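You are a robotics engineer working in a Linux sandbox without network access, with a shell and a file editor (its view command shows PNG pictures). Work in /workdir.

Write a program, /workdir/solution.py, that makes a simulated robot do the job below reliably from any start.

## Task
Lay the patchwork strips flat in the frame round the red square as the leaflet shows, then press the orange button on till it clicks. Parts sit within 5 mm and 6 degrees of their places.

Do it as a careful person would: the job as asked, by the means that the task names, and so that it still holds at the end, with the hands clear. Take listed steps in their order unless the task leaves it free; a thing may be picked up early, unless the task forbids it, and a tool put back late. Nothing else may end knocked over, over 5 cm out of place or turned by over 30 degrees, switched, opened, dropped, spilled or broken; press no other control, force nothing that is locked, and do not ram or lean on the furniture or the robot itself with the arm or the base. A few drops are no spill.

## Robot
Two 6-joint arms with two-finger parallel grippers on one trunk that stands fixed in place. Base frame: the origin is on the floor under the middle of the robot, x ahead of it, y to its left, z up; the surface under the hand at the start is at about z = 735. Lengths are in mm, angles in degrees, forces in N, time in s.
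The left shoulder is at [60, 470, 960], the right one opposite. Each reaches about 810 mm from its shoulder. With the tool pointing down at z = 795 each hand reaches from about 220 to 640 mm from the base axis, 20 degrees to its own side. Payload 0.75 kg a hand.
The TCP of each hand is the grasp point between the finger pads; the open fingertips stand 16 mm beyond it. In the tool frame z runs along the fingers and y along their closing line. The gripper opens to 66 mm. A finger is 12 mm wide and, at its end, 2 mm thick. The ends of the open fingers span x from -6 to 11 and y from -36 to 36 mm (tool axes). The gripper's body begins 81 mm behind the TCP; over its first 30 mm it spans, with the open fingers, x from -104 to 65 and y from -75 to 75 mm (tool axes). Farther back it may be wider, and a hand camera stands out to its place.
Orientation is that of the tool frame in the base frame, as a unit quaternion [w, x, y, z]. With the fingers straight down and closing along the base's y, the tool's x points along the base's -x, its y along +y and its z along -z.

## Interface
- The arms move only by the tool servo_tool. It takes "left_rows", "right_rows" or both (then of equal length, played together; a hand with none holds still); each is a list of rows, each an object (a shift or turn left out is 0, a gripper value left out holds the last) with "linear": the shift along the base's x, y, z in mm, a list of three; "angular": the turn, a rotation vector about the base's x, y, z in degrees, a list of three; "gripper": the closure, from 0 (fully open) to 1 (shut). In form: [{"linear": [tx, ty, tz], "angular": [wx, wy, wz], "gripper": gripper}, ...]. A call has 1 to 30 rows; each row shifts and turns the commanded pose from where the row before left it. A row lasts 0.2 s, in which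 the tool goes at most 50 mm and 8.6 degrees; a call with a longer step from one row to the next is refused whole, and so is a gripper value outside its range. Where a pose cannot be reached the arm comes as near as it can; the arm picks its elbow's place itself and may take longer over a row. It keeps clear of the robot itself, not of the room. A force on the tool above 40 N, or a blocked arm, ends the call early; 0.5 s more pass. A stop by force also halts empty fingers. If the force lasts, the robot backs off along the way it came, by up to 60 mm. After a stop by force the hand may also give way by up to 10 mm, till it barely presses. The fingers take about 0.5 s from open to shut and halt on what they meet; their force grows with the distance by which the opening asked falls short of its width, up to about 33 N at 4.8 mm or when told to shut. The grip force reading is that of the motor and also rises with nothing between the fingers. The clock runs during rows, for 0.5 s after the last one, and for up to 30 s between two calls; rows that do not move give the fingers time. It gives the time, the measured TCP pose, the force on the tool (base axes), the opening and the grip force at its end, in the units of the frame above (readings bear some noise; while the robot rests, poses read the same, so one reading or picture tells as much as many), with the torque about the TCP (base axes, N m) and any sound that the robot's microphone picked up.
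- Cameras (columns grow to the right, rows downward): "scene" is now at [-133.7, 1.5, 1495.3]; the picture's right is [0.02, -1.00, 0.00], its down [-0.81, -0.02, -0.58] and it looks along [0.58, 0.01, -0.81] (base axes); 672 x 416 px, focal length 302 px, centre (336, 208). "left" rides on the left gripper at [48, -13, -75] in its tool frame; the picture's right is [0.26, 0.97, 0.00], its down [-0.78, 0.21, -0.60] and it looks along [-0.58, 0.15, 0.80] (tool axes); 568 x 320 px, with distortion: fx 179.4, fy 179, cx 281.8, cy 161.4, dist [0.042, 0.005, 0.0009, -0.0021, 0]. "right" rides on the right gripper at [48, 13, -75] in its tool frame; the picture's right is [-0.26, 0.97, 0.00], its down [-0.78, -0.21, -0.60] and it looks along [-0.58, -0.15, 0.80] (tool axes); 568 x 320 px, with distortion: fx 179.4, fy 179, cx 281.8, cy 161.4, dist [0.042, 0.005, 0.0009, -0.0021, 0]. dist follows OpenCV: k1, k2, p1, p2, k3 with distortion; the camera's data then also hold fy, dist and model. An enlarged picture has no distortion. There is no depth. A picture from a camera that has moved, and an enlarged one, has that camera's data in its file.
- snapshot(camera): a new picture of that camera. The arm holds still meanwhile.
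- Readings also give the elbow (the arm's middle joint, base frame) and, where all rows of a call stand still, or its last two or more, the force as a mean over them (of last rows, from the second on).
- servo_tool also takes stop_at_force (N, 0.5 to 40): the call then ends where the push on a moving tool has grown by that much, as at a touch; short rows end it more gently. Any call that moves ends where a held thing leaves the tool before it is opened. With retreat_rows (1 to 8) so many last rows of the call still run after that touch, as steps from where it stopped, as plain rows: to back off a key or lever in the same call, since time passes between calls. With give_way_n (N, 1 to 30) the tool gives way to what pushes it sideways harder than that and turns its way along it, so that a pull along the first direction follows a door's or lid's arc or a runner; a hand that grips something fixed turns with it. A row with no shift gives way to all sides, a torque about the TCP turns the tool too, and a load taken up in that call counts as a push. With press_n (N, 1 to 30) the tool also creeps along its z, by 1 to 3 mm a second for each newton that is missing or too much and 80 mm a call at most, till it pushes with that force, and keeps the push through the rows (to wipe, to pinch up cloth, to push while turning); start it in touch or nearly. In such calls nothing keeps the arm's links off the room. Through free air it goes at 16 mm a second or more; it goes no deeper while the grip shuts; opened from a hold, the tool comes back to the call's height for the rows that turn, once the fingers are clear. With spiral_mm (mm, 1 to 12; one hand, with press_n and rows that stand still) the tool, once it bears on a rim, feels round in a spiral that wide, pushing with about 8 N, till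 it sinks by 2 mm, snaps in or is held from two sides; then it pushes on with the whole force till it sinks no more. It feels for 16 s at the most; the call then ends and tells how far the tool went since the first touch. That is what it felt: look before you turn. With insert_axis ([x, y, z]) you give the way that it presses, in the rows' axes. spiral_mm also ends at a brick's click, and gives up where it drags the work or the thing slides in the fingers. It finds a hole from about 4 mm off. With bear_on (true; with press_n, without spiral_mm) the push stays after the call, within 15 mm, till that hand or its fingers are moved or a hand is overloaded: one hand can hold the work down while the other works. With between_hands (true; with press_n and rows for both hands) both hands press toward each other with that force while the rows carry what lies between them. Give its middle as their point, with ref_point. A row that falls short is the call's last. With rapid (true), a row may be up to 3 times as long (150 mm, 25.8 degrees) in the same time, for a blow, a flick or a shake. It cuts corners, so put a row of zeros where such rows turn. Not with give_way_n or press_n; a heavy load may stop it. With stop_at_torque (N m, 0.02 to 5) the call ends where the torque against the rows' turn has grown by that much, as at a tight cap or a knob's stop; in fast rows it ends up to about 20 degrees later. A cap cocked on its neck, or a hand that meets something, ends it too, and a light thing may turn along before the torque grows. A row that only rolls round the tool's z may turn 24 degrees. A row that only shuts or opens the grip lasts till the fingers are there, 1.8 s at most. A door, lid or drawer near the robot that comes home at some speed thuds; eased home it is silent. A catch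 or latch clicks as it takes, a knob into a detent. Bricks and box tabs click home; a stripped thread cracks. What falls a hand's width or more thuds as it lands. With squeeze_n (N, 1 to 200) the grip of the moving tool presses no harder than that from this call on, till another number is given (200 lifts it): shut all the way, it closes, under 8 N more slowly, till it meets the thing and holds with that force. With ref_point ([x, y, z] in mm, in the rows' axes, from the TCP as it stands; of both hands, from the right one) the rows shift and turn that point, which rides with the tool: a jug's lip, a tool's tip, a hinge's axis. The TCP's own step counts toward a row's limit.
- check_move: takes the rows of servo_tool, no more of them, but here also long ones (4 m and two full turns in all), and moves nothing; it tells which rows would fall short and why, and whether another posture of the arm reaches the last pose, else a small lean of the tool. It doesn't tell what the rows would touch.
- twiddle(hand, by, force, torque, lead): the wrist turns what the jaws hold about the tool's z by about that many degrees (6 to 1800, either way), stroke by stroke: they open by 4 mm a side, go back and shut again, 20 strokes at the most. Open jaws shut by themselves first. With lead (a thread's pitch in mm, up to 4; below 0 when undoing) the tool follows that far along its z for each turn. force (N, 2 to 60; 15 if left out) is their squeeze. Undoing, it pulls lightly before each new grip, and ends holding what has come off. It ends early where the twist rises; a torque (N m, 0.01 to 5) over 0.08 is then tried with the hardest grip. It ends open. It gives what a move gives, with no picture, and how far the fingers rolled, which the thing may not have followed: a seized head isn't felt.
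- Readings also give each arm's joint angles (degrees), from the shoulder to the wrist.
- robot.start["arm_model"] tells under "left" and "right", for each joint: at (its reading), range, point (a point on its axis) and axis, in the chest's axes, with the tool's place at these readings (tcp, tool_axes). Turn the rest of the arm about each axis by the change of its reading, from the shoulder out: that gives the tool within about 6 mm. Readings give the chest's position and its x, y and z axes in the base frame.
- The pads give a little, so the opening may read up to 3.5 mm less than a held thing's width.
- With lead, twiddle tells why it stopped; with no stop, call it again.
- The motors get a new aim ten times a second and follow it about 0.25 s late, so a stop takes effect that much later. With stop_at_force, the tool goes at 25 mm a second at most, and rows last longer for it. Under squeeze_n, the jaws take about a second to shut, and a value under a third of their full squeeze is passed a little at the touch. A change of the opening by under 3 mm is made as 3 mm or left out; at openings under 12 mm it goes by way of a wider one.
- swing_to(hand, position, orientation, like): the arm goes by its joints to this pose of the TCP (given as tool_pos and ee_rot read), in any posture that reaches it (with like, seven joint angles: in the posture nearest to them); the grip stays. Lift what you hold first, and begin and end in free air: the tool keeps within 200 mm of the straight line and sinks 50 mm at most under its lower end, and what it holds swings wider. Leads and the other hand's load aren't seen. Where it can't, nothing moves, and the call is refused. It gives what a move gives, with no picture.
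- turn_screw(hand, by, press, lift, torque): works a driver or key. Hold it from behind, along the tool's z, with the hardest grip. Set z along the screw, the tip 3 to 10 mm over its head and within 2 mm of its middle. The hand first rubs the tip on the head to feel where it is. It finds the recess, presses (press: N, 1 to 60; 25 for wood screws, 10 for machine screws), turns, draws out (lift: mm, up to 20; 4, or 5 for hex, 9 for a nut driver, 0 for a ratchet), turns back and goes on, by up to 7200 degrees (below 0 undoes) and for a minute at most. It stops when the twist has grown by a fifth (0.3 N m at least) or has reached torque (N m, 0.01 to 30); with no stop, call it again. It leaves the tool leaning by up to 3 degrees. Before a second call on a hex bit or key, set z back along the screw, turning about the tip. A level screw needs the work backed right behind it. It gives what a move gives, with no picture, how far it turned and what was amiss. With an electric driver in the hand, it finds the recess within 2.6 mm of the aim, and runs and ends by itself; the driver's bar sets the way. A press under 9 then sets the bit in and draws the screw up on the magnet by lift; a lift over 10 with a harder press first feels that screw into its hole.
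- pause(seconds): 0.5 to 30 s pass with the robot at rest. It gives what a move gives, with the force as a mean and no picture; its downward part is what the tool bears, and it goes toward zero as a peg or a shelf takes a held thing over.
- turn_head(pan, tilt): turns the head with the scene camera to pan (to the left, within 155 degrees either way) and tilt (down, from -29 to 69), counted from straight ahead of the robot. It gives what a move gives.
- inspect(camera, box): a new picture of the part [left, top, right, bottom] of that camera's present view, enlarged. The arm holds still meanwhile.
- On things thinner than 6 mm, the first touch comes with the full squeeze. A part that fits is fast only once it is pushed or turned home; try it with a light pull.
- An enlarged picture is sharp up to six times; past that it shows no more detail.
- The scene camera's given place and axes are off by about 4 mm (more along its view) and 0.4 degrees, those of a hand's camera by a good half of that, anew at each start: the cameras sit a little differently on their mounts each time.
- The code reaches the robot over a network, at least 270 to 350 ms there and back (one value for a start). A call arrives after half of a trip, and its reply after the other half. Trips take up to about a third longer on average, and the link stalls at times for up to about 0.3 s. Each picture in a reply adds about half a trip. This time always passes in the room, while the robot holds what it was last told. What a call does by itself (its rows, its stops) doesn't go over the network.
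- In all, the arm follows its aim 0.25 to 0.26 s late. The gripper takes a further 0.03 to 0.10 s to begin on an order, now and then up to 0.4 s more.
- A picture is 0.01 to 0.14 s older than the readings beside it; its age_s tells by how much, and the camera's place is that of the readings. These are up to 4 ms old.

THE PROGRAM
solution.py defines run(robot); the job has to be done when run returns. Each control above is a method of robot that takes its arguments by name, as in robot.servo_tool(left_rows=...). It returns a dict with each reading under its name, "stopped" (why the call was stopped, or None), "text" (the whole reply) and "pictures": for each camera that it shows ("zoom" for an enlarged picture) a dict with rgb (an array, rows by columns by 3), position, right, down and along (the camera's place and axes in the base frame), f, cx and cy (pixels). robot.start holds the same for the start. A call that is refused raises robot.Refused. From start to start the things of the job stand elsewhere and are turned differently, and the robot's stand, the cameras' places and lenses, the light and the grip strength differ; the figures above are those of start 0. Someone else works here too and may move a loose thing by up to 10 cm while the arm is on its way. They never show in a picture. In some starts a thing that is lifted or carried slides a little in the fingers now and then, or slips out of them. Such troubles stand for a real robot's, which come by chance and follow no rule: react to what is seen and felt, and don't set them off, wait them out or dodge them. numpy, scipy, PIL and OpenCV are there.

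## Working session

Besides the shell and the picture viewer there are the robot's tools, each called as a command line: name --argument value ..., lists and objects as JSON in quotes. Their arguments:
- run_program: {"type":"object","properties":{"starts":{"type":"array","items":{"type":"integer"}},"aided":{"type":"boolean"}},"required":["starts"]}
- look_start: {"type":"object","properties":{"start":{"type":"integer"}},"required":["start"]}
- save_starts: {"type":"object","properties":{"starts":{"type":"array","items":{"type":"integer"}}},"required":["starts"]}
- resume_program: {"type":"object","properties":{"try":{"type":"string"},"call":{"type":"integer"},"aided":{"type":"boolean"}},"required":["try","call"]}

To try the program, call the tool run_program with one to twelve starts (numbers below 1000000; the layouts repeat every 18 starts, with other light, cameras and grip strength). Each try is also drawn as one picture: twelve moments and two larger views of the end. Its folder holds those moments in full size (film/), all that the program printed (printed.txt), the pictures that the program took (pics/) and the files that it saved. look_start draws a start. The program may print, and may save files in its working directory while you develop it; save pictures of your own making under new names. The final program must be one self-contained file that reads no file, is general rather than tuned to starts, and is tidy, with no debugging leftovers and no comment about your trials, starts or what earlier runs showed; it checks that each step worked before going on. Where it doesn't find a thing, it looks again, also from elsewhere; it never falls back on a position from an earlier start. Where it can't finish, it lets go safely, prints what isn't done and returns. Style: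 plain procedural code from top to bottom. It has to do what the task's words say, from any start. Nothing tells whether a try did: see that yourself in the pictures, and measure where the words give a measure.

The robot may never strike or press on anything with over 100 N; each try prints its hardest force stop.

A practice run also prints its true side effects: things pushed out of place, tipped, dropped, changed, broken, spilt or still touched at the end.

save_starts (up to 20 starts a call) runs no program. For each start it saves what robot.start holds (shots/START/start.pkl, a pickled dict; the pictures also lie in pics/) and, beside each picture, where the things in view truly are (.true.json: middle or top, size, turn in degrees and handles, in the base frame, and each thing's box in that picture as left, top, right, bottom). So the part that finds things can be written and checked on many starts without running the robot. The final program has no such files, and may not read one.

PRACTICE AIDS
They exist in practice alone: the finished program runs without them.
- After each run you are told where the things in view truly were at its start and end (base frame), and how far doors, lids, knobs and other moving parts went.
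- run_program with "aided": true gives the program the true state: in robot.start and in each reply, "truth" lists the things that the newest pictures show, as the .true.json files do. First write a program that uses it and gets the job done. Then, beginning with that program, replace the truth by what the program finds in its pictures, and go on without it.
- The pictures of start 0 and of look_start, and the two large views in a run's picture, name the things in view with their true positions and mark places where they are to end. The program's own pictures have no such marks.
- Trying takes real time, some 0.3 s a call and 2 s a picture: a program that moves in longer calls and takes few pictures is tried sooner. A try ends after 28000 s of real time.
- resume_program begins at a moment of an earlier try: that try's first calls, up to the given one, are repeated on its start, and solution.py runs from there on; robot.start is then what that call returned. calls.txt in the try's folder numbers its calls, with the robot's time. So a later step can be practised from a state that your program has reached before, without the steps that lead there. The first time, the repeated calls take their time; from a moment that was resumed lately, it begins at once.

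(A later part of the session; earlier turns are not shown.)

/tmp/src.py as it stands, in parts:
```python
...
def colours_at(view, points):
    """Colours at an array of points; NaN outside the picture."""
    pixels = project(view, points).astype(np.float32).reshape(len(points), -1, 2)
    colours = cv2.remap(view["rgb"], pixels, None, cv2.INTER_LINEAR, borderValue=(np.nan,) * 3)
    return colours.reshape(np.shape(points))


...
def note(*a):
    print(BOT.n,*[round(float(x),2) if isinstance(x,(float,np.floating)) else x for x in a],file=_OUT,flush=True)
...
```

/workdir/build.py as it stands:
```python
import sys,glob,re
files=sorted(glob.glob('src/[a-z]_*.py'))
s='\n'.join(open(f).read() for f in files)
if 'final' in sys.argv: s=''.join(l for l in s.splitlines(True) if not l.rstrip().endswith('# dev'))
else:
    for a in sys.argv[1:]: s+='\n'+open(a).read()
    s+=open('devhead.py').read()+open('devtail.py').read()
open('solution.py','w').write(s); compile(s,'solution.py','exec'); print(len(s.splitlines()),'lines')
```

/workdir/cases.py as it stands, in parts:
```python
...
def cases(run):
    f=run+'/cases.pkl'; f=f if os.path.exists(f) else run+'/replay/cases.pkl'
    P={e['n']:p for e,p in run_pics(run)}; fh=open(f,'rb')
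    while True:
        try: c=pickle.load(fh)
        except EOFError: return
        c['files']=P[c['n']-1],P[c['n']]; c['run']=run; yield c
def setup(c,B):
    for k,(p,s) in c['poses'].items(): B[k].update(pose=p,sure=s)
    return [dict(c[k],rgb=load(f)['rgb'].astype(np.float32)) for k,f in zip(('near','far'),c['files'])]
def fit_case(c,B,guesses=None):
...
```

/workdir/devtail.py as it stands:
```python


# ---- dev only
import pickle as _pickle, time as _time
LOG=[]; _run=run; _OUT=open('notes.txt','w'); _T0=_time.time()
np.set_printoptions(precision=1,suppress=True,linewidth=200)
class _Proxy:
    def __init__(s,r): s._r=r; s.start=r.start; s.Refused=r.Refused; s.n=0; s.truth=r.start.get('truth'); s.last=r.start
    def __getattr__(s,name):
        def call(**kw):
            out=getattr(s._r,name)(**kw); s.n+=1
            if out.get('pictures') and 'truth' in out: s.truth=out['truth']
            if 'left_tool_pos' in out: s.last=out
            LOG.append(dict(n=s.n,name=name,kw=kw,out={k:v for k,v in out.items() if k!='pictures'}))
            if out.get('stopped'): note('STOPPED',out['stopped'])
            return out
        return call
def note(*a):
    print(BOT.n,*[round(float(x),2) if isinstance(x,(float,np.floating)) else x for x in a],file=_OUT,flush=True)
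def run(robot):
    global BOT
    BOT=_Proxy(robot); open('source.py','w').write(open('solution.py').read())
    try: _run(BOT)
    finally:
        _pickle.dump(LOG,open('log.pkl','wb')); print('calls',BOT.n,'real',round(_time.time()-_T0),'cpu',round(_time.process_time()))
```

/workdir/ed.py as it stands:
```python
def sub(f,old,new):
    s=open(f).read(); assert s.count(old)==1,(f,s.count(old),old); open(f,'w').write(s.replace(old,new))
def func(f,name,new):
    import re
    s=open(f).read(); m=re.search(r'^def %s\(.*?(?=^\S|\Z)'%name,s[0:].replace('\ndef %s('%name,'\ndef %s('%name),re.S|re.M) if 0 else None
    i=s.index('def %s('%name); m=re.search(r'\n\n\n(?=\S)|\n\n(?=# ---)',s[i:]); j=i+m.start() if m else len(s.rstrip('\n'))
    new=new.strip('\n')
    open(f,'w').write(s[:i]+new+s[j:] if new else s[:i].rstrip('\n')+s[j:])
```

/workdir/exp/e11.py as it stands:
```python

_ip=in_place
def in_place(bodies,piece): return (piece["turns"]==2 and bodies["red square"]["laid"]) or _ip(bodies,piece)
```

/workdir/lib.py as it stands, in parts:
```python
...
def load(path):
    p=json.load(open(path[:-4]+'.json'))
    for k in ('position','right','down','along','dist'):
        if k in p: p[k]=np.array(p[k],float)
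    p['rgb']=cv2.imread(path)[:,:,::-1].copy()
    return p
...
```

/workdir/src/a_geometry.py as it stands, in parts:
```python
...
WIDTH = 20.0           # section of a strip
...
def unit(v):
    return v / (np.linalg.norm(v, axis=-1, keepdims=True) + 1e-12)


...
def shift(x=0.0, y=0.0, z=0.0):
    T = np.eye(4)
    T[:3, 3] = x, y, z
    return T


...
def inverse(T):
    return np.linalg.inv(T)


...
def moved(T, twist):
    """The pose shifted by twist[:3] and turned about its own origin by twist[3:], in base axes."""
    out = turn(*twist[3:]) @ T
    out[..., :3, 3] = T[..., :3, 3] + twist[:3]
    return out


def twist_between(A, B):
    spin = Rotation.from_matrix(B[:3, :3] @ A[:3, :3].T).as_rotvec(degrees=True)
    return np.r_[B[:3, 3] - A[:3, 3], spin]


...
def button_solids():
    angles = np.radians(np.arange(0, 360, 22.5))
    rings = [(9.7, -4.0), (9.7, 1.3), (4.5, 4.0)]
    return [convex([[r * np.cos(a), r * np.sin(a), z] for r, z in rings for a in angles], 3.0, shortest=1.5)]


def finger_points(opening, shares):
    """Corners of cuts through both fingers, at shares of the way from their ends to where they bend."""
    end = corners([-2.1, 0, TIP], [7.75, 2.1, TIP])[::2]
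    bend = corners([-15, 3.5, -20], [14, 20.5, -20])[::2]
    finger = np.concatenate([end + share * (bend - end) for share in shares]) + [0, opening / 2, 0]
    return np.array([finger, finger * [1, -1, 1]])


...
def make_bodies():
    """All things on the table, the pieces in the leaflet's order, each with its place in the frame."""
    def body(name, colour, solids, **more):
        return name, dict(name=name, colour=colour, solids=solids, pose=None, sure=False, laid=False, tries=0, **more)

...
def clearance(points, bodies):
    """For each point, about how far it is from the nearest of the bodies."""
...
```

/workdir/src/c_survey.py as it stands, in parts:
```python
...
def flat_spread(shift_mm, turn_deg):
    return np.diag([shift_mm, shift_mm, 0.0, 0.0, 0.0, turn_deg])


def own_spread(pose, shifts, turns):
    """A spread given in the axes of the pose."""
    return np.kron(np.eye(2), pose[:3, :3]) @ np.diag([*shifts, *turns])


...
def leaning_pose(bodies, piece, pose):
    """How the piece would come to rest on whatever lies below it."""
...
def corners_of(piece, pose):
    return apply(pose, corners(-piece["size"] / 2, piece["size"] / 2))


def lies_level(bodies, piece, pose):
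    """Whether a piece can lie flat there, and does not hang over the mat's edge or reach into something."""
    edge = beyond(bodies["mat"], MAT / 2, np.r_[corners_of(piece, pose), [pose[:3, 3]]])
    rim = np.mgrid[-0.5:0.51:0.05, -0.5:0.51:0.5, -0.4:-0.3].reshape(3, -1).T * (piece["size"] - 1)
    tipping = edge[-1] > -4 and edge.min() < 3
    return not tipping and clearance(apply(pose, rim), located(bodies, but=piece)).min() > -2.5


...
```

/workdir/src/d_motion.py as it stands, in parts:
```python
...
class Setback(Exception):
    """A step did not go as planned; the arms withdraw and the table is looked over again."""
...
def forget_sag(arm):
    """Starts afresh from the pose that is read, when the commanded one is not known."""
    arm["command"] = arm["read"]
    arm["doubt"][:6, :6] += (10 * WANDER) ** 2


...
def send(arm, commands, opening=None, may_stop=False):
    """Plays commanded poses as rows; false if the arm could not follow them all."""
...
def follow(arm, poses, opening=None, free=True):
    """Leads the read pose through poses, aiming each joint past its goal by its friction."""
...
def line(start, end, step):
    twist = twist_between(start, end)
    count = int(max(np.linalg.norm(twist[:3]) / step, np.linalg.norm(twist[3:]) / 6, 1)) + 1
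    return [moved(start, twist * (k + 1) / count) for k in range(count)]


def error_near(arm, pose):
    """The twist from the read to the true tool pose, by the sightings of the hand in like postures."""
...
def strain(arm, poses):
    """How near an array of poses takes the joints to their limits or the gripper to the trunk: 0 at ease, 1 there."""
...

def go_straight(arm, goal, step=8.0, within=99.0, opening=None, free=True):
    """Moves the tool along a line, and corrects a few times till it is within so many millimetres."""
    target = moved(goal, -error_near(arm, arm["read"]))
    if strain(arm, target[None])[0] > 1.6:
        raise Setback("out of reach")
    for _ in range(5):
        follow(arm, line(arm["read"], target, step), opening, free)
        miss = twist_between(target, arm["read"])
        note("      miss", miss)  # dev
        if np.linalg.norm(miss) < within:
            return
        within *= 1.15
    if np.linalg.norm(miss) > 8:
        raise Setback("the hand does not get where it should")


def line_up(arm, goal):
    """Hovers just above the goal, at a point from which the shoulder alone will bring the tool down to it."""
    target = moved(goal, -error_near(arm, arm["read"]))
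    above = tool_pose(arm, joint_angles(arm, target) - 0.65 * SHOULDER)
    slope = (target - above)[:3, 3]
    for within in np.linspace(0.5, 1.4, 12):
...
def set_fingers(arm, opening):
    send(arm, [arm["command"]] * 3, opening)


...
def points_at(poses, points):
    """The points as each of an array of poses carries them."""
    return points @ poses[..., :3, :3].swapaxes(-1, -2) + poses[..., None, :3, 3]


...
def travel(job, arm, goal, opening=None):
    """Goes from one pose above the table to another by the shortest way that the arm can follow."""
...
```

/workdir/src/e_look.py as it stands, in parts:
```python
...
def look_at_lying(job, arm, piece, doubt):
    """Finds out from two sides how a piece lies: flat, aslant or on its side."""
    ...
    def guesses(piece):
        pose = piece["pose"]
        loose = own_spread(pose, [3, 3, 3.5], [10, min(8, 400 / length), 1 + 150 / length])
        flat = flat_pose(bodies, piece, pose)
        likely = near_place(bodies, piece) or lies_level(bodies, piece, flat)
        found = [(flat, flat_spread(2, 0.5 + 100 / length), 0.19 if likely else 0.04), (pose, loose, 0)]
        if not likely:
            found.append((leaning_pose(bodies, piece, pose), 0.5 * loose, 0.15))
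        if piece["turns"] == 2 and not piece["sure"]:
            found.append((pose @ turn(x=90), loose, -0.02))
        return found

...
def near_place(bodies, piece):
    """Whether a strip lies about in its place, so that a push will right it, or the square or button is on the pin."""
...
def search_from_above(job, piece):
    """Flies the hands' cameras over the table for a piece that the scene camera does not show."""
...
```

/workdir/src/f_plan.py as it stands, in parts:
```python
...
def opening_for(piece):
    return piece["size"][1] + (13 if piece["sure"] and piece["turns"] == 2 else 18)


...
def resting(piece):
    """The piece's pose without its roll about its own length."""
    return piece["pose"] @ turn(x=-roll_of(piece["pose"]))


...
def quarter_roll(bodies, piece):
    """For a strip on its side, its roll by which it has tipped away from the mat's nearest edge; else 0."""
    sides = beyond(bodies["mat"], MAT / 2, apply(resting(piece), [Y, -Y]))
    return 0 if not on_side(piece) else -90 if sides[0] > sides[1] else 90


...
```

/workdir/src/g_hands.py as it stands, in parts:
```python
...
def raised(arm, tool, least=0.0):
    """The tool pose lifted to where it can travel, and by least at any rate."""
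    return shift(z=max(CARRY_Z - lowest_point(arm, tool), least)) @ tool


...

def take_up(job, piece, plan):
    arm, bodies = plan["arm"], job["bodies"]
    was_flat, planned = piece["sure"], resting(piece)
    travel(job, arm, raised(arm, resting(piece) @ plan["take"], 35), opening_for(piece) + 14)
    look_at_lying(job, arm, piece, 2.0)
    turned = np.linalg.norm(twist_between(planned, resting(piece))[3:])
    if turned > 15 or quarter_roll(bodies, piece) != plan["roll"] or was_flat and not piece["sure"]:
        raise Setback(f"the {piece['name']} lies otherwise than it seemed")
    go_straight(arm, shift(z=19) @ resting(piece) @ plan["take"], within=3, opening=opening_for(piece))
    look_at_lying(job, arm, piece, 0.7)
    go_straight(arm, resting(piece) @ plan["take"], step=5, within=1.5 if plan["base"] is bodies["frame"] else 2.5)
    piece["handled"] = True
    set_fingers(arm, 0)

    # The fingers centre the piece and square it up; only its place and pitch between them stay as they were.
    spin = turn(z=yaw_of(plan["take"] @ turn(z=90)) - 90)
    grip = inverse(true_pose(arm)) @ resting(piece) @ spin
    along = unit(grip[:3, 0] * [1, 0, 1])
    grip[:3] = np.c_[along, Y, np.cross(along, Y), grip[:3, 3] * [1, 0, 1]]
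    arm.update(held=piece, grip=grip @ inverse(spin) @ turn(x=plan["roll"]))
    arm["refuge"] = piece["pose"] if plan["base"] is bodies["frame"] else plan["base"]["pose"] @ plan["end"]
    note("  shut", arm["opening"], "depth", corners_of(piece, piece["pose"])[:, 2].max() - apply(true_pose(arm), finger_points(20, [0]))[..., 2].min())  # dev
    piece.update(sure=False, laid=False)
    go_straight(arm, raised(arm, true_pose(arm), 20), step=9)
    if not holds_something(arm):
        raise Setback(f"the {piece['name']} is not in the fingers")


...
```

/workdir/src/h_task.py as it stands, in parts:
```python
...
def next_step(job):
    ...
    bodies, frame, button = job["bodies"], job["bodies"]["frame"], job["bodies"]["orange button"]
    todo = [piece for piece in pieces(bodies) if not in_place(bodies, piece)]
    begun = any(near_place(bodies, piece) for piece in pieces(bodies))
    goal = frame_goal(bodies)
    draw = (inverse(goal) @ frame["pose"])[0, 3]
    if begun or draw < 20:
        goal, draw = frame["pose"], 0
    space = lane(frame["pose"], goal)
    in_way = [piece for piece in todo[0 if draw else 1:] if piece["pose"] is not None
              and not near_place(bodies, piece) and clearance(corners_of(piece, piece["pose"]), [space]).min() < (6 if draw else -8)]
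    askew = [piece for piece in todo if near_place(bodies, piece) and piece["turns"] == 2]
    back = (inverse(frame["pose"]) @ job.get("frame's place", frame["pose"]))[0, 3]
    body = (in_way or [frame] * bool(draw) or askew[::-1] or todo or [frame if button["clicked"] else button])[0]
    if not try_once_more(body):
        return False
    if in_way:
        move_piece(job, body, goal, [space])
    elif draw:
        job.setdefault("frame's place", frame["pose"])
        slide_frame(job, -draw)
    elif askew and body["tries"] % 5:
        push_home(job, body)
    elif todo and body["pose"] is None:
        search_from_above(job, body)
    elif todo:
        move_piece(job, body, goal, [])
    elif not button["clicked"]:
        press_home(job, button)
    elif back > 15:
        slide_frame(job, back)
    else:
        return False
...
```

View /tmp/o.png

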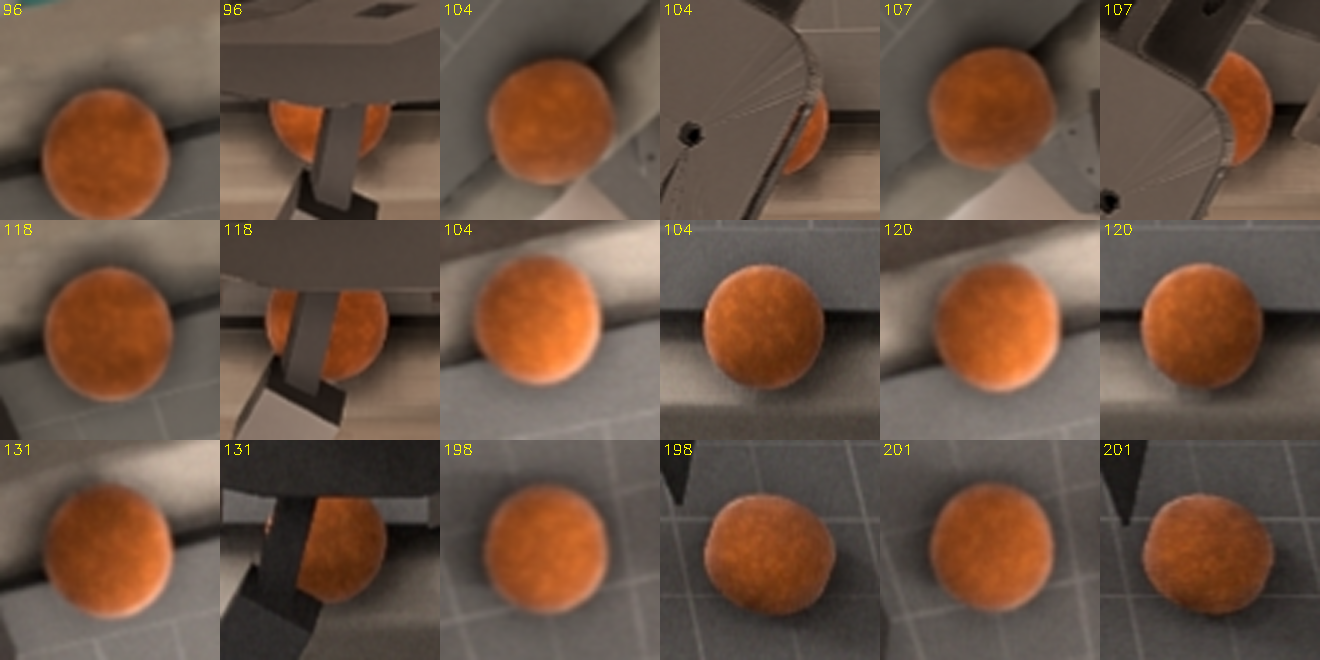

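```bash
cd /workdir && python3 - <<'E'
import pickle,numpy as np
for run,a,b in (('022_start7',116,126),('022_start15',129,135)):
    for e in pickle.load(open(f'runs/{run}/log.pkl','rb')):
        if a<=e['n']<=b and e['name']=='servo_tool':
            o=e['out']; print(e['n'],o['right_tool_pos'],o['right_contact_force'],o['right_opening'],o.get('heard'),o['stopped'])
E
cat > t21.py <<'E'
from cases import *
B=make_bodies()
for run,ns in (('runs/022_start7',(96,104,107,115,118)),('runs/022_start15',(96,104,112,120,128,131,198,201))):
  for c in cases(run):
    if c['n'] not in ns: continue
    setup(c,B); M=inverse(B['mat']['pose']@shift(-180))
    g=c['guesses'][-1][0]
    F=fit_case(c,B,c['guesses']+[(g,own_spread(g,[4,4,4],[3,3,1]),0)])
    print(c['n'],' | '.join('%s %.0f %.2f'%((M@f['pose'])[[0,2],3],np.degrees(np.arccos(min(1,f['pose'][2,2]))),f['support']) for f in F), 'guess',(M@g)[[0,2],3],F[0]['nfar'])
E
python3 t21.py
```

```text
116 [300.9, -66.3, 776.0] [-0.9, -1.4, -0.8] 43.4 None None
119 [308.1, -65.0, 759.7] [-7.3, -9.6, 5.1] 43.6 None None
120 [308.7, -64.8, 759.7] [-0.8, 3.3, 10.9] 43.8 None None
121 [309.6, -64.2, 759.8] [-5.7, -3.8, 11.7] 43.8 None None
122 [309.9, -64.0, 759.7] [-4.8, -2.7, 15.5] 43.9 None None
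123 [310.0, -64.0, 759.7] [-6.7, -2.4, 18.2] 43.9 None None
124 [314.9, -68.2, 759.3] [-3.7, -4.5, 16.0] 0.0 thud None
125 [317.9, -74.3, 794.6] [1.0, 1.9, -1.6] 0.0 None None
126 [321.0, -77.2, 803.7] [6.2, 7.5, -0.5] 0.0 None None
129 [288.6, -16.5, 775.2] [1.6, 7.3, -1.1] 42.6 None None
132 [297.3, -17.2, 753.9] [-1.4, -2.6, -0.5] 42.6 None None
133 [297.5, -17.3, 753.9] [1.7, 2.8, -0.5] 23.8 None None
134 [298.5, -16.1, 801.5] [0.0, 1.6, -1.7] 23.8 None None
135 [421.4, -260.6, 809.5] [1.5, 1.9, -0.9] 23.8 None None
96 [-1.  1.] 0 0.92 | [-3.51  3.16] 33 0.88 | [-4.36  4.35] 29 0.72 | [-3.68  2.56] 29 0.88 guess [-3.92  5.69] 0
104 [-2.85  1.  ] 0 0.83 | [-3.11  1.07] 2 0.85 | [-2.91  8.49] 44 0.65 | [-3.77  7.54] 44 0.69 guess [-1.    8.66] 0
107 [-3.  1.] 0 0.86 | [-3.17  0.29] 2 0.90 | [-3.6   5.61] 34 0.77 | [-3.95  4.15] 34 0.85 guess [-2.85  6.52] 0
115 [-2.41  1.  ] 0 0.91 | [-4.64  2.95] 34 0.92 | [-4.91  4.24] 31 0.83 | [-4.47  2.71] 31 0.94 guess [-3.6   5.89] 0
118 [-2.25  1.  ] 0 0.87 | [-4.06  2.21] 32 0.89 | [-4.96  4.03] 27 0.74 | [-3.84  2.1 ] 27 0.91 guess [-4.91  5.35] 0
96 [-5.91  1.  ] 0 0.88 | [-7.16  1.93] 24 0.80 | [-7.18  3.59] 22 0.73 | [-6.94  1.62] 22 0.84 guess [-6.81  4.65] 0
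104 [-4.92  1.  ] 0 0.79 | [-5.14  1.68] 2 0.80 | [-6.79  3.81] 24 0.78 | [-6.61  3.12] 24 0.79 guess [-5.91  4.88] 18
112 [-6.09  1.  ] 0 0.91 | [-7.29  1.44] 26 0.85 | [-7.36  3.59] 22 0.77 | [-7.06  1.39] 22 0.83 guess [-6.79  4.65] 0
120 [-5.1  1. ] 0 0.80 | [-5.29  1.8 ] 2 0.79 | [-6.92  3.94] 24 0.78 | [-6.69  3.16] 24 0.79 guess [-6.09  4.92] 18
128 [-6.12  1.  ] 0 0.89 | [-7.56  1.67] 26 0.88 | [-7.53  3.45] 22 0.78 | [-7.46  1.58] 22 0.89 guess [-6.92  4.65] 0
131 [-6.93  1.  ] 0 0.88 | [-7.81  1.07] 23 0.83 | [-8.52  2.9 ] 21 0.76 | [-7.89  1.24] 21 0.83 guess [-7.53  4.57] 0
198 [125.99   7.  ] 0 0.85 | [126.86   5.67] 2 0.90 | [126.91   5.52] 0 0.91 guess [126.02   7.  ] 18
201 [125.95   7.  ] 0 0.83 | [127.04   5.22] 2 0.92 | [127.14   5.02] 0 0.90 guess [125.99   7.  ] 18
```

```bash
cd /workdir && cat > t22.py <<'E'
from cases import *
from scipy.optimize import least_squares
B=make_bodies(); D=[]
for run in sorted(glob.glob('runs/0[12][0-9]_start*')):
    if not os.path.exists(run+'/cases.pkl'): continue
    for c in cases(run):
        if c['piece']!='orange button' or c['held'] or len(c['guesses'])>2 or abs(c['guesses'][0][0][2,3]-748)>.1: continue
        f=fit_case(c,B,c['guesses'][:1])[0]; near,far=setup(c,B)
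        if f['support']<.6: continue
        near['pose']=f['tool']@inverse(c['tool'])@near['pose']
        obs=[]
        for v in (near,far)[:1+(f['nfar']>=16)]:
            eye=v['pose'][:3,3]; P=f['pose'][:3,3]; s=unit(P-eye); u=unit(np.cross(s,Z)); w=np.cross(u,s)
            a=np.radians(np.arange(0,360,15)); d=np.cos(a)[:,None]*u+np.sin(a)[:,None]*w; r=np.arange(6,18,.1)
            col=colours_at(v,P+d[:,None]*r[None,:,None]); o=col[...,0]-col[...,2]
            g=-ndimage.gaussian_filter1d(o,3,axis=1,order=1); k=g.argmax(1)
            obs.append((eye,P+d*r[k][:,None],d))
        D.append((f['pose'],obs)); print(run,c['n'],len(obs),[np.linalg.norm(o[1][0]-o[1][12]).round(1) for o in obs],[np.linalg.norm(o[1][6]-o[1][18]).round(1) for o in obs],[np.degrees(np.arccos(unit(o[0]-P)[2])).round() for o in obs])
pickle.dump(D,open('/tmp/D.pkl','wb'))
E
python3 t22.py | sed 's/np.float64//g'
```

```text
runs/015_start5 36 2 [(25.3), (25.3)] [(25.2), (25.4)] [(6.0), (29.0)]
runs/015_start5 40 2 [(25.4), (25.3)] [(25.4), (25.6)] [(6.0), (29.0)]
runs/018_start5 124 2 [(25.1), (25.1)] [(24.9), (25.4)] [(3.0), (29.0)]
runs/018_start5 127 2 [(25.2), (25.3)] [(24.9), (25.4)] [(6.0), (29.0)]
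runs/020_start23 135 1 [(25.2)] [(25.2)] [(12.0)]
runs/020_start23 138 1 [(25.2)] [(25.3)] [(12.0)]
runs/020_start5 142 1 [(24.9)] [(25.2)] [(10.0)]
runs/020_start5 147 1 [(25.4)] [(25.5)] [(10.0)]
runs/021_start0 77 1 [(24.9)] [(25.5)] [(18.0)]
runs/021_start0 80 1 [(25.7)] [(25.2)] [(17.0)]
runs/021_start0 804 2 [(24.9), (24.9)] [(25.1), (24.7)] [(12.0), (34.0)]
runs/021_start0 807 2 [(25.2), (25.1)] [(25.4), (24.7)] [(12.0), (34.0)]
runs/022_start15 198 2 [(25.4), (25.1)] [(25.0), (24.0)] [(18.0), (39.0)]
runs/022_start15 201 2 [(25.3), (25.1)] [(25.2), (23.9)] [(17.0), (39.0)]
```

```bash
cd /workdir && python3 - <<'E'
from ed import *
sub('src/a_geometry.py',"rings = [(9.7, -4.0), (9.7, 1.3), (4.5, 4.0)]","rings = [(9.55, -4.0), (9.55, 1.3), (4.5, 4.0)]")
sub('src/e_look.py','''        likely = near_place(bodies, piece) or lies_level(bodies, piece, flat)
        found = [(flat, flat_spread(2, 0.5 + 100 / length), 0.19 if likely else 0.04), (pose, loose, 0)]
        if not likely:
            found.append((leaning_pose(bodies, piece, pose), 0.5 * loose, 0.15))
''','''        if near_place(bodies, piece) or lies_level(bodies, piece, flat):
            found = [(flat, flat_spread(2, 0.5 + 100 / length), 0.19), (pose, loose, 0)]
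        else:
            found = [(leaning_pose(bodies, piece, pose), 0.5 * loose, 0.1), (pose, loose, 0)]
''')
func('src/d_motion.py','go_straight','''
def go_straight(arm, goal, step=8.0, within=99.0, opening=None, free=True):
    """Moves the tool along a line, and corrects a few times till it is within so many millimetres."""
    target = moved(goal, -error_near(arm, arm["read"]))
    if strain(arm, target[None])[0] > 1.6:
        raise Setback("out of reach")
    for _ in range(5):
        height = arm["read"][2, 3]
        follow(arm, line(arm["read"], target, step), opening, free)
        miss = twist_between(target, arm["read"])
        note("      miss", miss, arm["force"][2])  # dev
        if np.linalg.norm(miss) < within:
            return
        if free and miss[2] > 2.5 and height - arm["read"][2, 3] < 0.4 and arm["force"][2] > 7:
            send(arm, [shift(z=8 + 2 * miss[2]) @ arm["command"]] * 3)
            forget_sag(arm)
            raise Setback("the hand has come down on something")
        within *= 1.15
    if np.linalg.norm(miss) > 8:
        raise Setback("the hand does not get where it should")
''')
sub('src/g_hands.py','''def take_up(job, piece, plan):
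    arm, bodies = plan["arm"], job["bodies"]
    was_flat, planned = piece["sure"], resting(piece)
    travel(job, arm, raised(arm, resting(piece) @ plan["take"], 35), opening_for(piece) + 14)
    look_at_lying(job, arm, piece, 2.0)
    turned = np.linalg.norm(twist_between(planned, resting(piece))[3:])
    if turned > 15 or quarter_roll(bodies, piece) != plan["roll"] or was_flat and not piece["sure"]:
        raise Setback(f"the {piece['name']} lies otherwise than it seemed")
    go_straight(arm, shift(z=19) @ resting(piece) @ plan["take"], within=3, opening=opening_for(piece))
    look_at_lying(job, arm, piece, 0.7)
    go_straight(arm, resting(piece) @ plan["take"], step=5, within=1.5 if plan["base"] is bodies["frame"] else 2.5)
    piece["handled"] = True
    set_fingers(arm, 0)
''','''def reach_for(job, piece, plan):
    """Brings the open fingers down round a piece, looking twice on the way whether it lies as planned."""
    arm, bodies = plan["arm"], job["bodies"]
    to_lay, planned = plan["base"] is bodies["frame"], resting(piece)
    travel(job, arm, raised(arm, planned @ plan["take"], 35), opening_for(piece) + 14)
    for doubt in (2.0, 0.7):
        look_at_lying(job, arm, piece, doubt)
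        turned = np.linalg.norm(twist_between(planned, resting(piece))[3:])
        if turned > 15 or quarter_roll(bodies, piece) != plan["roll"] or to_lay and not piece["sure"]:
            raise Setback(f"the {piece['name']} lies otherwise than it seemed")
        if doubt > 1:
            go_straight(arm, shift(z=19) @ resting(piece) @ plan["take"], within=3, opening=opening_for(piece))
    # Beside the mat's edge the fingers may have to stop short.
    tools = np.array([shift(z=lift) @ resting(piece) @ plan["take"] for lift in np.arange(0, 8, 0.5)])
    fingers = np.concatenate([finger_points(opening, [0, 0.1, 0.2]) for opening in (arm["opening"], WIDTH)])
    room = clearance(points_at(tools, fingers.reshape(-1, 3)), [bodies["mat"]]).min(1)
    piece["handled"] = True
    go_straight(arm, tools[np.argmax(room > 0.7)], step=5, within=1.5 if to_lay or piece["turns"] > 2 else 2.5)


def take_up(job, piece, plan):
    arm, bodies = plan["arm"], job["bodies"]
    reach_for(job, piece, plan)
    set_fingers(arm, 0)
''')
sub('src/h_task.py','''    in_way = [piece for piece in todo[0 if draw else 1:] if piece["pose"] is not None
              and not near_place(bodies, piece) and clearance(corners_of(piece, piece["pose"]), [space]).min() < (6 if draw else -8)]
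''','''    in_way = [piece for piece in todo[0 if draw else 1:] if piece["pose"] is not None and not near_place(bodies, piece)
              and clearance(corners_of(piece, piece["pose"]), [space]).min() < (6 if draw else -8)]
''')
sub('src/h_task.py','''        search_from_above(job, body)''','''        body["tries"] += 3
        search_from_above(job, body)''')
E
python3 build.py exp/e11.py
```

```text
1840 lines
```

run_program --starts '[7,15,25,33]' --aided true

```text
start 7: the program ran to its end; ended at 455 s after 210 calls; force stops 0; side effects: none; picture: runs/023_start7/film.png
truly, at the start (base frame, mm): patchwork frame middle [510.0, -10.0, 755.0], turned -90.0 degrees; red centre square middle [346.0, -97.0, 749.0], turned 176.0 degrees; yellow patchwork strip middle [351.0, -13.0, 749.0], turned -25.0 degrees; pink patchwork strip middle [472.0, -383.0, 749.0], turned 49.0 degrees; teal patchwork strip middle [469.0, 392.0, 749.0], turned 84.0 degrees; blue patchwork strip middle [612.0, 203.0, 749.0], turned -3.0 degrees; cream patchwork strip middle [508.0, -466.0, 747.0], turned 59.0 degrees; yellow patchwork strip middle [326.0, 400.0, 749.0], turned -48.0 degrees; green patchwork strip middle [586.0, -386.0, 749.0], turned -174.0 degrees; purple patchwork strip middle [520.0, -275.0, 749.0], turned 75.0 degrees; pink patchwork strip middle [344.0, 145.0, 749.0], turned 94.0 degrees; white patchwork strip middle [326.0, -206.0, 749.0], turned 96.0 degrees; blue patchwork strip middle [678.0, 353.0, 745.0], turned -95.0 degrees; teal patchwork strip middle [546.0, 220.0, 749.0], turned -90.0 degrees; yellow patchwork strip middle [378.0, -219.0, 749.0], turned -93.0 degrees; cream patchwork strip middle [492.0, 254.0,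 749.0], turned 101.0 degrees
truly, at the end (base frame, mm): patchwork frame middle [510.0, -6.0, 755.0], turned -90.0 degrees; red centre square middle [509.0, -6.0, 756.0], turned 0.0 degrees; yellow patchwork strip middle [450.0, -247.0, 749.0], turned -147.0 degrees; pink patchwork strip middle [472.0, -383.0, 749.0], turned 49.0 degrees; teal patchwork strip middle [469.0, 392.0, 749.0], turned 84.0 degrees; blue patchwork strip middle [612.0, 203.0, 749.0], turned -3.0 degrees; cream patchwork strip middle [508.0, -466.0, 747.0], turned 59.0 degrees; yellow patchwork strip middle [326.0, 400.0, 749.0], turned -48.0 degrees; green patchwork strip middle [586.0, -386.0, 749.0], turned -174.0 degrees; purple patchwork strip middle [520.0, -275.0, 749.0], turned 75.0 degrees; pink patchwork strip middle [355.0, 209.0, 749.0], turned 91.0 degrees; white patchwork strip middle [326.0, -206.0, 749.0], turned 96.0 degrees; blue patchwork strip middle [678.0, 353.0, 745.0], turned -95.0 degrees; teal patchwork strip middle [546.0, 220.0, 749.0], turned -90.0 degrees; yellow patchwork strip middle [378.0, -219.0, 749.0], turned -93.0 degrees; cream patchwork strip middle [492.0, 254.0, 749.0], turned 101.0 degrees
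Done: the strips lie in the frame and the button has clicked on.
calls 210 real 375 cpu 67

start 15: the program ran to its end; ended at 441 s after 211 calls; force stops 0; side effects: none; picture: runs/023_start15/film.png
truly, at the start (base frame, mm): patchwork frame middle [510.0, -10.0, 755.0], turned -90.0 degrees; red centre square middle [304.0, -107.0, 749.0], turned 35.0 degrees; yellow patchwork strip middle [335.0, 48.0, 749.0], turned 2.0 degrees; pink patchwork strip middle [435.0, -190.0, 749.0], turned -90.0 degrees; teal patchwork strip middle [423.0, 409.0, 749.0], turned 121.0 degrees; blue patchwork strip middle [608.0, 180.0, 749.0], turned -88.0 degrees; cream patchwork strip middle [320.0, -400.0, 749.0], turned -63.0 degrees; yellow patchwork strip middle [296.0, 295.0, 749.0], turned 99.0 degrees; green patchwork strip middle [512.0, -400.0, 749.0], turned 18.0 degrees; purple patchwork strip middle [513.0, -220.0, 749.0], turned -88.0 degrees; pink patchwork strip middle [342.0, 150.0, 749.0], turned -66.0 degrees; white patchwork strip middle [342.0, -286.0, 749.0], turned 132.0 degrees; blue patchwork strip middle [648.0, 306.0, 749.0], turned 111.0 degrees; teal patchwork strip middle [546.0, 220.0, 749.0], turned -90.0 degrees; yellow patchwork strip middle [430.0, -468.0, 743.0], turned 1.0 degrees; cream patchwork strip middle [487.0, 304.0, 749.0], turned -89.0 degrees
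truly, at the end (base frame, mm): patchwork frame middle [507.0, -2.0, 755.0], turned -89.0 degrees; red centre square middle [507.0, -2.0, 756.0], turned 0.0 degrees; yellow patchwork strip middle [473.0, 164.0, 749.0], turned 99.0 degrees; pink patchwork strip middle [435.0, -190.0, 749.0], turned -90.0 degrees; teal patchwork strip middle [423.0, 409.0, 749.0], turned 121.0 degrees; blue patchwork strip middle [608.0, 180.0, 749.0], turned -88.0 degrees; cream patchwork strip middle [320.0, -400.0, 749.0], turned -64.0 degrees; yellow patchwork strip middle [296.0, 295.0, 749.0], turned 99.0 degrees; green patchwork strip middle [512.0, -400.0, 749.0], turned 18.0 degrees; purple patchwork strip middle [513.0, -220.0, 749.0], turned -88.0 degrees; pink patchwork strip middle [355.0, 220.0, 749.0], turned -99.0 degrees; white patchwork strip middle [342.0, -286.0, 749.0], turned 132.0 degrees; blue patchwork strip middle [648.0, 306.0, 749.0], turned 111.0 degrees; teal patchwork strip middle [546.0, 220.0, 749.0], turned -90.0 degrees; yellow patchwork strip middle [430.0, -468.0, 743.0], turned 1.0 degrees; cream patchwork strip middle [487.0, 304.0, 749.0], turned -89.0 degrees
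Done: the strips lie in the frame and the button has clicked on.
calls 211 real 371 cpu 65

start 25: the program ran to its end; ended at 425 s after 208 calls; force stops 0; side effects: none; picture: runs/023_start25/film.png
truly, at the start (base frame, mm): patchwork frame middle [510.0, -10.0, 755.0], turned -90.0 degrees; red centre square middle [346.0, -97.0, 749.0], turned 176.0 degrees; yellow patchwork strip middle [351.0, -13.0, 749.0], turned -25.0 degrees; pink patchwork strip middle [472.0, -383.0, 749.0], turned 49.0 degrees; teal patchwork strip middle [469.0, 392.0, 749.0], turned 84.0 degrees; blue patchwork strip middle [612.0, 203.0, 749.0], turned -3.0 degrees; cream patchwork strip middle [508.0, -466.0, 747.0], turned 59.0 degrees; yellow patchwork strip middle [326.0, 400.0, 749.0], turned -48.0 degrees; green patchwork strip middle [586.0, -386.0, 749.0], turned -174.0 degrees; purple patchwork strip middle [520.0, -275.0, 749.0], turned 75.0 degrees; pink patchwork strip middle [344.0, 145.0, 749.0], turned 94.0 degrees; white patchwork strip middle [326.0, -206.0, 749.0], turned 96.0 degrees; blue patchwork strip middle [678.0, 353.0, 745.0], turned -95.0 degrees; teal patchwork strip middle [546.0, 220.0, 749.0], turned -90.0 degrees; yellow patchwork strip middle [378.0, -219.0, 749.0], turned -93.0 degrees; cream patchwork strip middle [492.0, 254.0, 749.0], turned 101.0 degrees
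truly, at the end (base frame, mm): patchwork frame middle [504.0, -5.0, 755.0], turned -90.0 degrees; red centre square middle [504.0, -5.0, 756.0], turned 1.0 degrees; yellow patchwork strip middle [460.0, -244.0, 749.0], turned -178.0 degrees; pink patchwork strip middle [472.0, -383.0, 749.0], turned 49.0 degrees; teal patchwork strip middle [469.0, 392.0, 749.0], turned 84.0 degrees; blue patchwork strip middle [612.0, 203.0, 749.0], turned -3.0 degrees; cream patchwork strip middle [508.0, -466.0, 747.0], turned 59.0 degrees; yellow patchwork strip middle [326.0, 400.0, 749.0], turned -48.0 degrees; green patchwork strip middle [586.0, -386.0, 749.0], turned -174.0 degrees; purple patchwork strip middle [520.0, -275.0, 749.0], turned 75.0 degrees; pink patchwork strip middle [354.0, 217.0, 749.0], turned 81.0 degrees; white patchwork strip middle [326.0, -206.0, 749.0], turned 96.0 degrees; blue patchwork strip middle [678.0, 353.0, 745.0], turned -95.0 degrees; teal patchwork strip middle [546.0, 220.0, 749.0], turned -90.0 degrees; yellow patchwork strip middle [378.0, -219.0, 749.0], turned -93.0 degrees; cream patchwork strip middle [492.0, 254.0, 749.0], turned 101.0 degrees
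Looking again: the frame is not where it was
Done: the strips lie in the frame and the button has clicked on.
calls 208 real 357 cpu 67

start 33: the program ran to its end; ended at 453 s after 213 calls; force stops 0; side effects: none; picture: runs/023_start33/film.png
truly, at the start (base frame, mm): patchwork frame middle [510.0, -10.0, 755.0], turned -90.0 degrees; red centre square middle [304.0, -107.0, 749.0], turned 36.0 degrees; yellow patchwork strip middle [335.0, 48.0, 749.0], turned 2.0 degrees; pink patchwork strip middle [436.0, -190.0, 749.0], turned -90.0 degrees; teal patchwork strip middle [423.0, 409.0, 749.0], turned 121.0 degrees; blue patchwork strip middle [608.0, 180.0, 749.0], turned -88.0 degrees; cream patchwork strip middle [320.0, -400.0, 749.0], turned -63.0 degrees; yellow patchwork strip middle [296.0, 295.0, 749.0], turned 99.0 degrees; green patchwork strip middle [512.0, -400.0, 749.0], turned 18.0 degrees; purple patchwork strip middle [513.0, -220.0, 749.0], turned -88.0 degrees; pink patchwork strip middle [342.0, 150.0, 749.0], turned -66.0 degrees; white patchwork strip middle [342.0, -286.0, 749.0], turned 132.0 degrees; blue patchwork strip middle [648.0, 306.0, 749.0], turned 111.0 degrees; teal patchwork strip middle [546.0, 220.0, 749.0], turned -90.0 degrees; yellow patchwork strip middle [431.0, -468.0, 743.0], turned 1.0 degrees; cream patchwork strip middle [486.0, 304.0, 749.0], turned -89.0 degrees
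truly, at the end (base frame, mm): patchwork frame middle [503.0, -1.0, 755.0], turned -89.0 degrees; red centre square middle [502.0, -1.0, 756.0], turned -90.0 degrees; yellow patchwork strip middle [480.0, 162.0, 749.0], turned 17.0 degrees; pink patchwork strip middle [436.0, -190.0, 749.0], turned -90.0 degrees; teal patchwork strip middle [423.0, 409.0, 749.0], turned 121.0 degrees; blue patchwork strip middle [608.0, 180.0, 749.0], turned -88.0 degrees; cream patchwork strip middle [320.0, -400.0, 749.0], turned -63.0 degrees; yellow patchwork strip middle [296.0, 295.0, 749.0], turned 99.0 degrees; green patchwork strip middle [512.0, -400.0, 749.0], turned 18.0 degrees; purple patchwork strip middle [513.0, -220.0, 749.0], turned -88.0 degrees; pink patchwork strip middle [354.0, 217.0, 749.0], turned -99.0 degrees; white patchwork strip middle [342.0, -286.0, 749.0], turned 132.0 degrees; blue patchwork strip middle [648.0, 306.0, 749.0], turned 111.0 degrees; teal patchwork strip middle [546.0, 220.0, 749.0], turned -90.0 degrees; yellow patchwork strip middle [431.0, -468.0, 743.0], turned 1.0 degrees; cream patchwork strip middle [486.0, 304.0, 749.0], turned -89.0 degrees
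Done: the strips lie in the frame and the button has clicked on.
calls 213 real 367 cpu 66
```

```bash
cd /workdir && python3 build.py
```

```text
1836 lines
```

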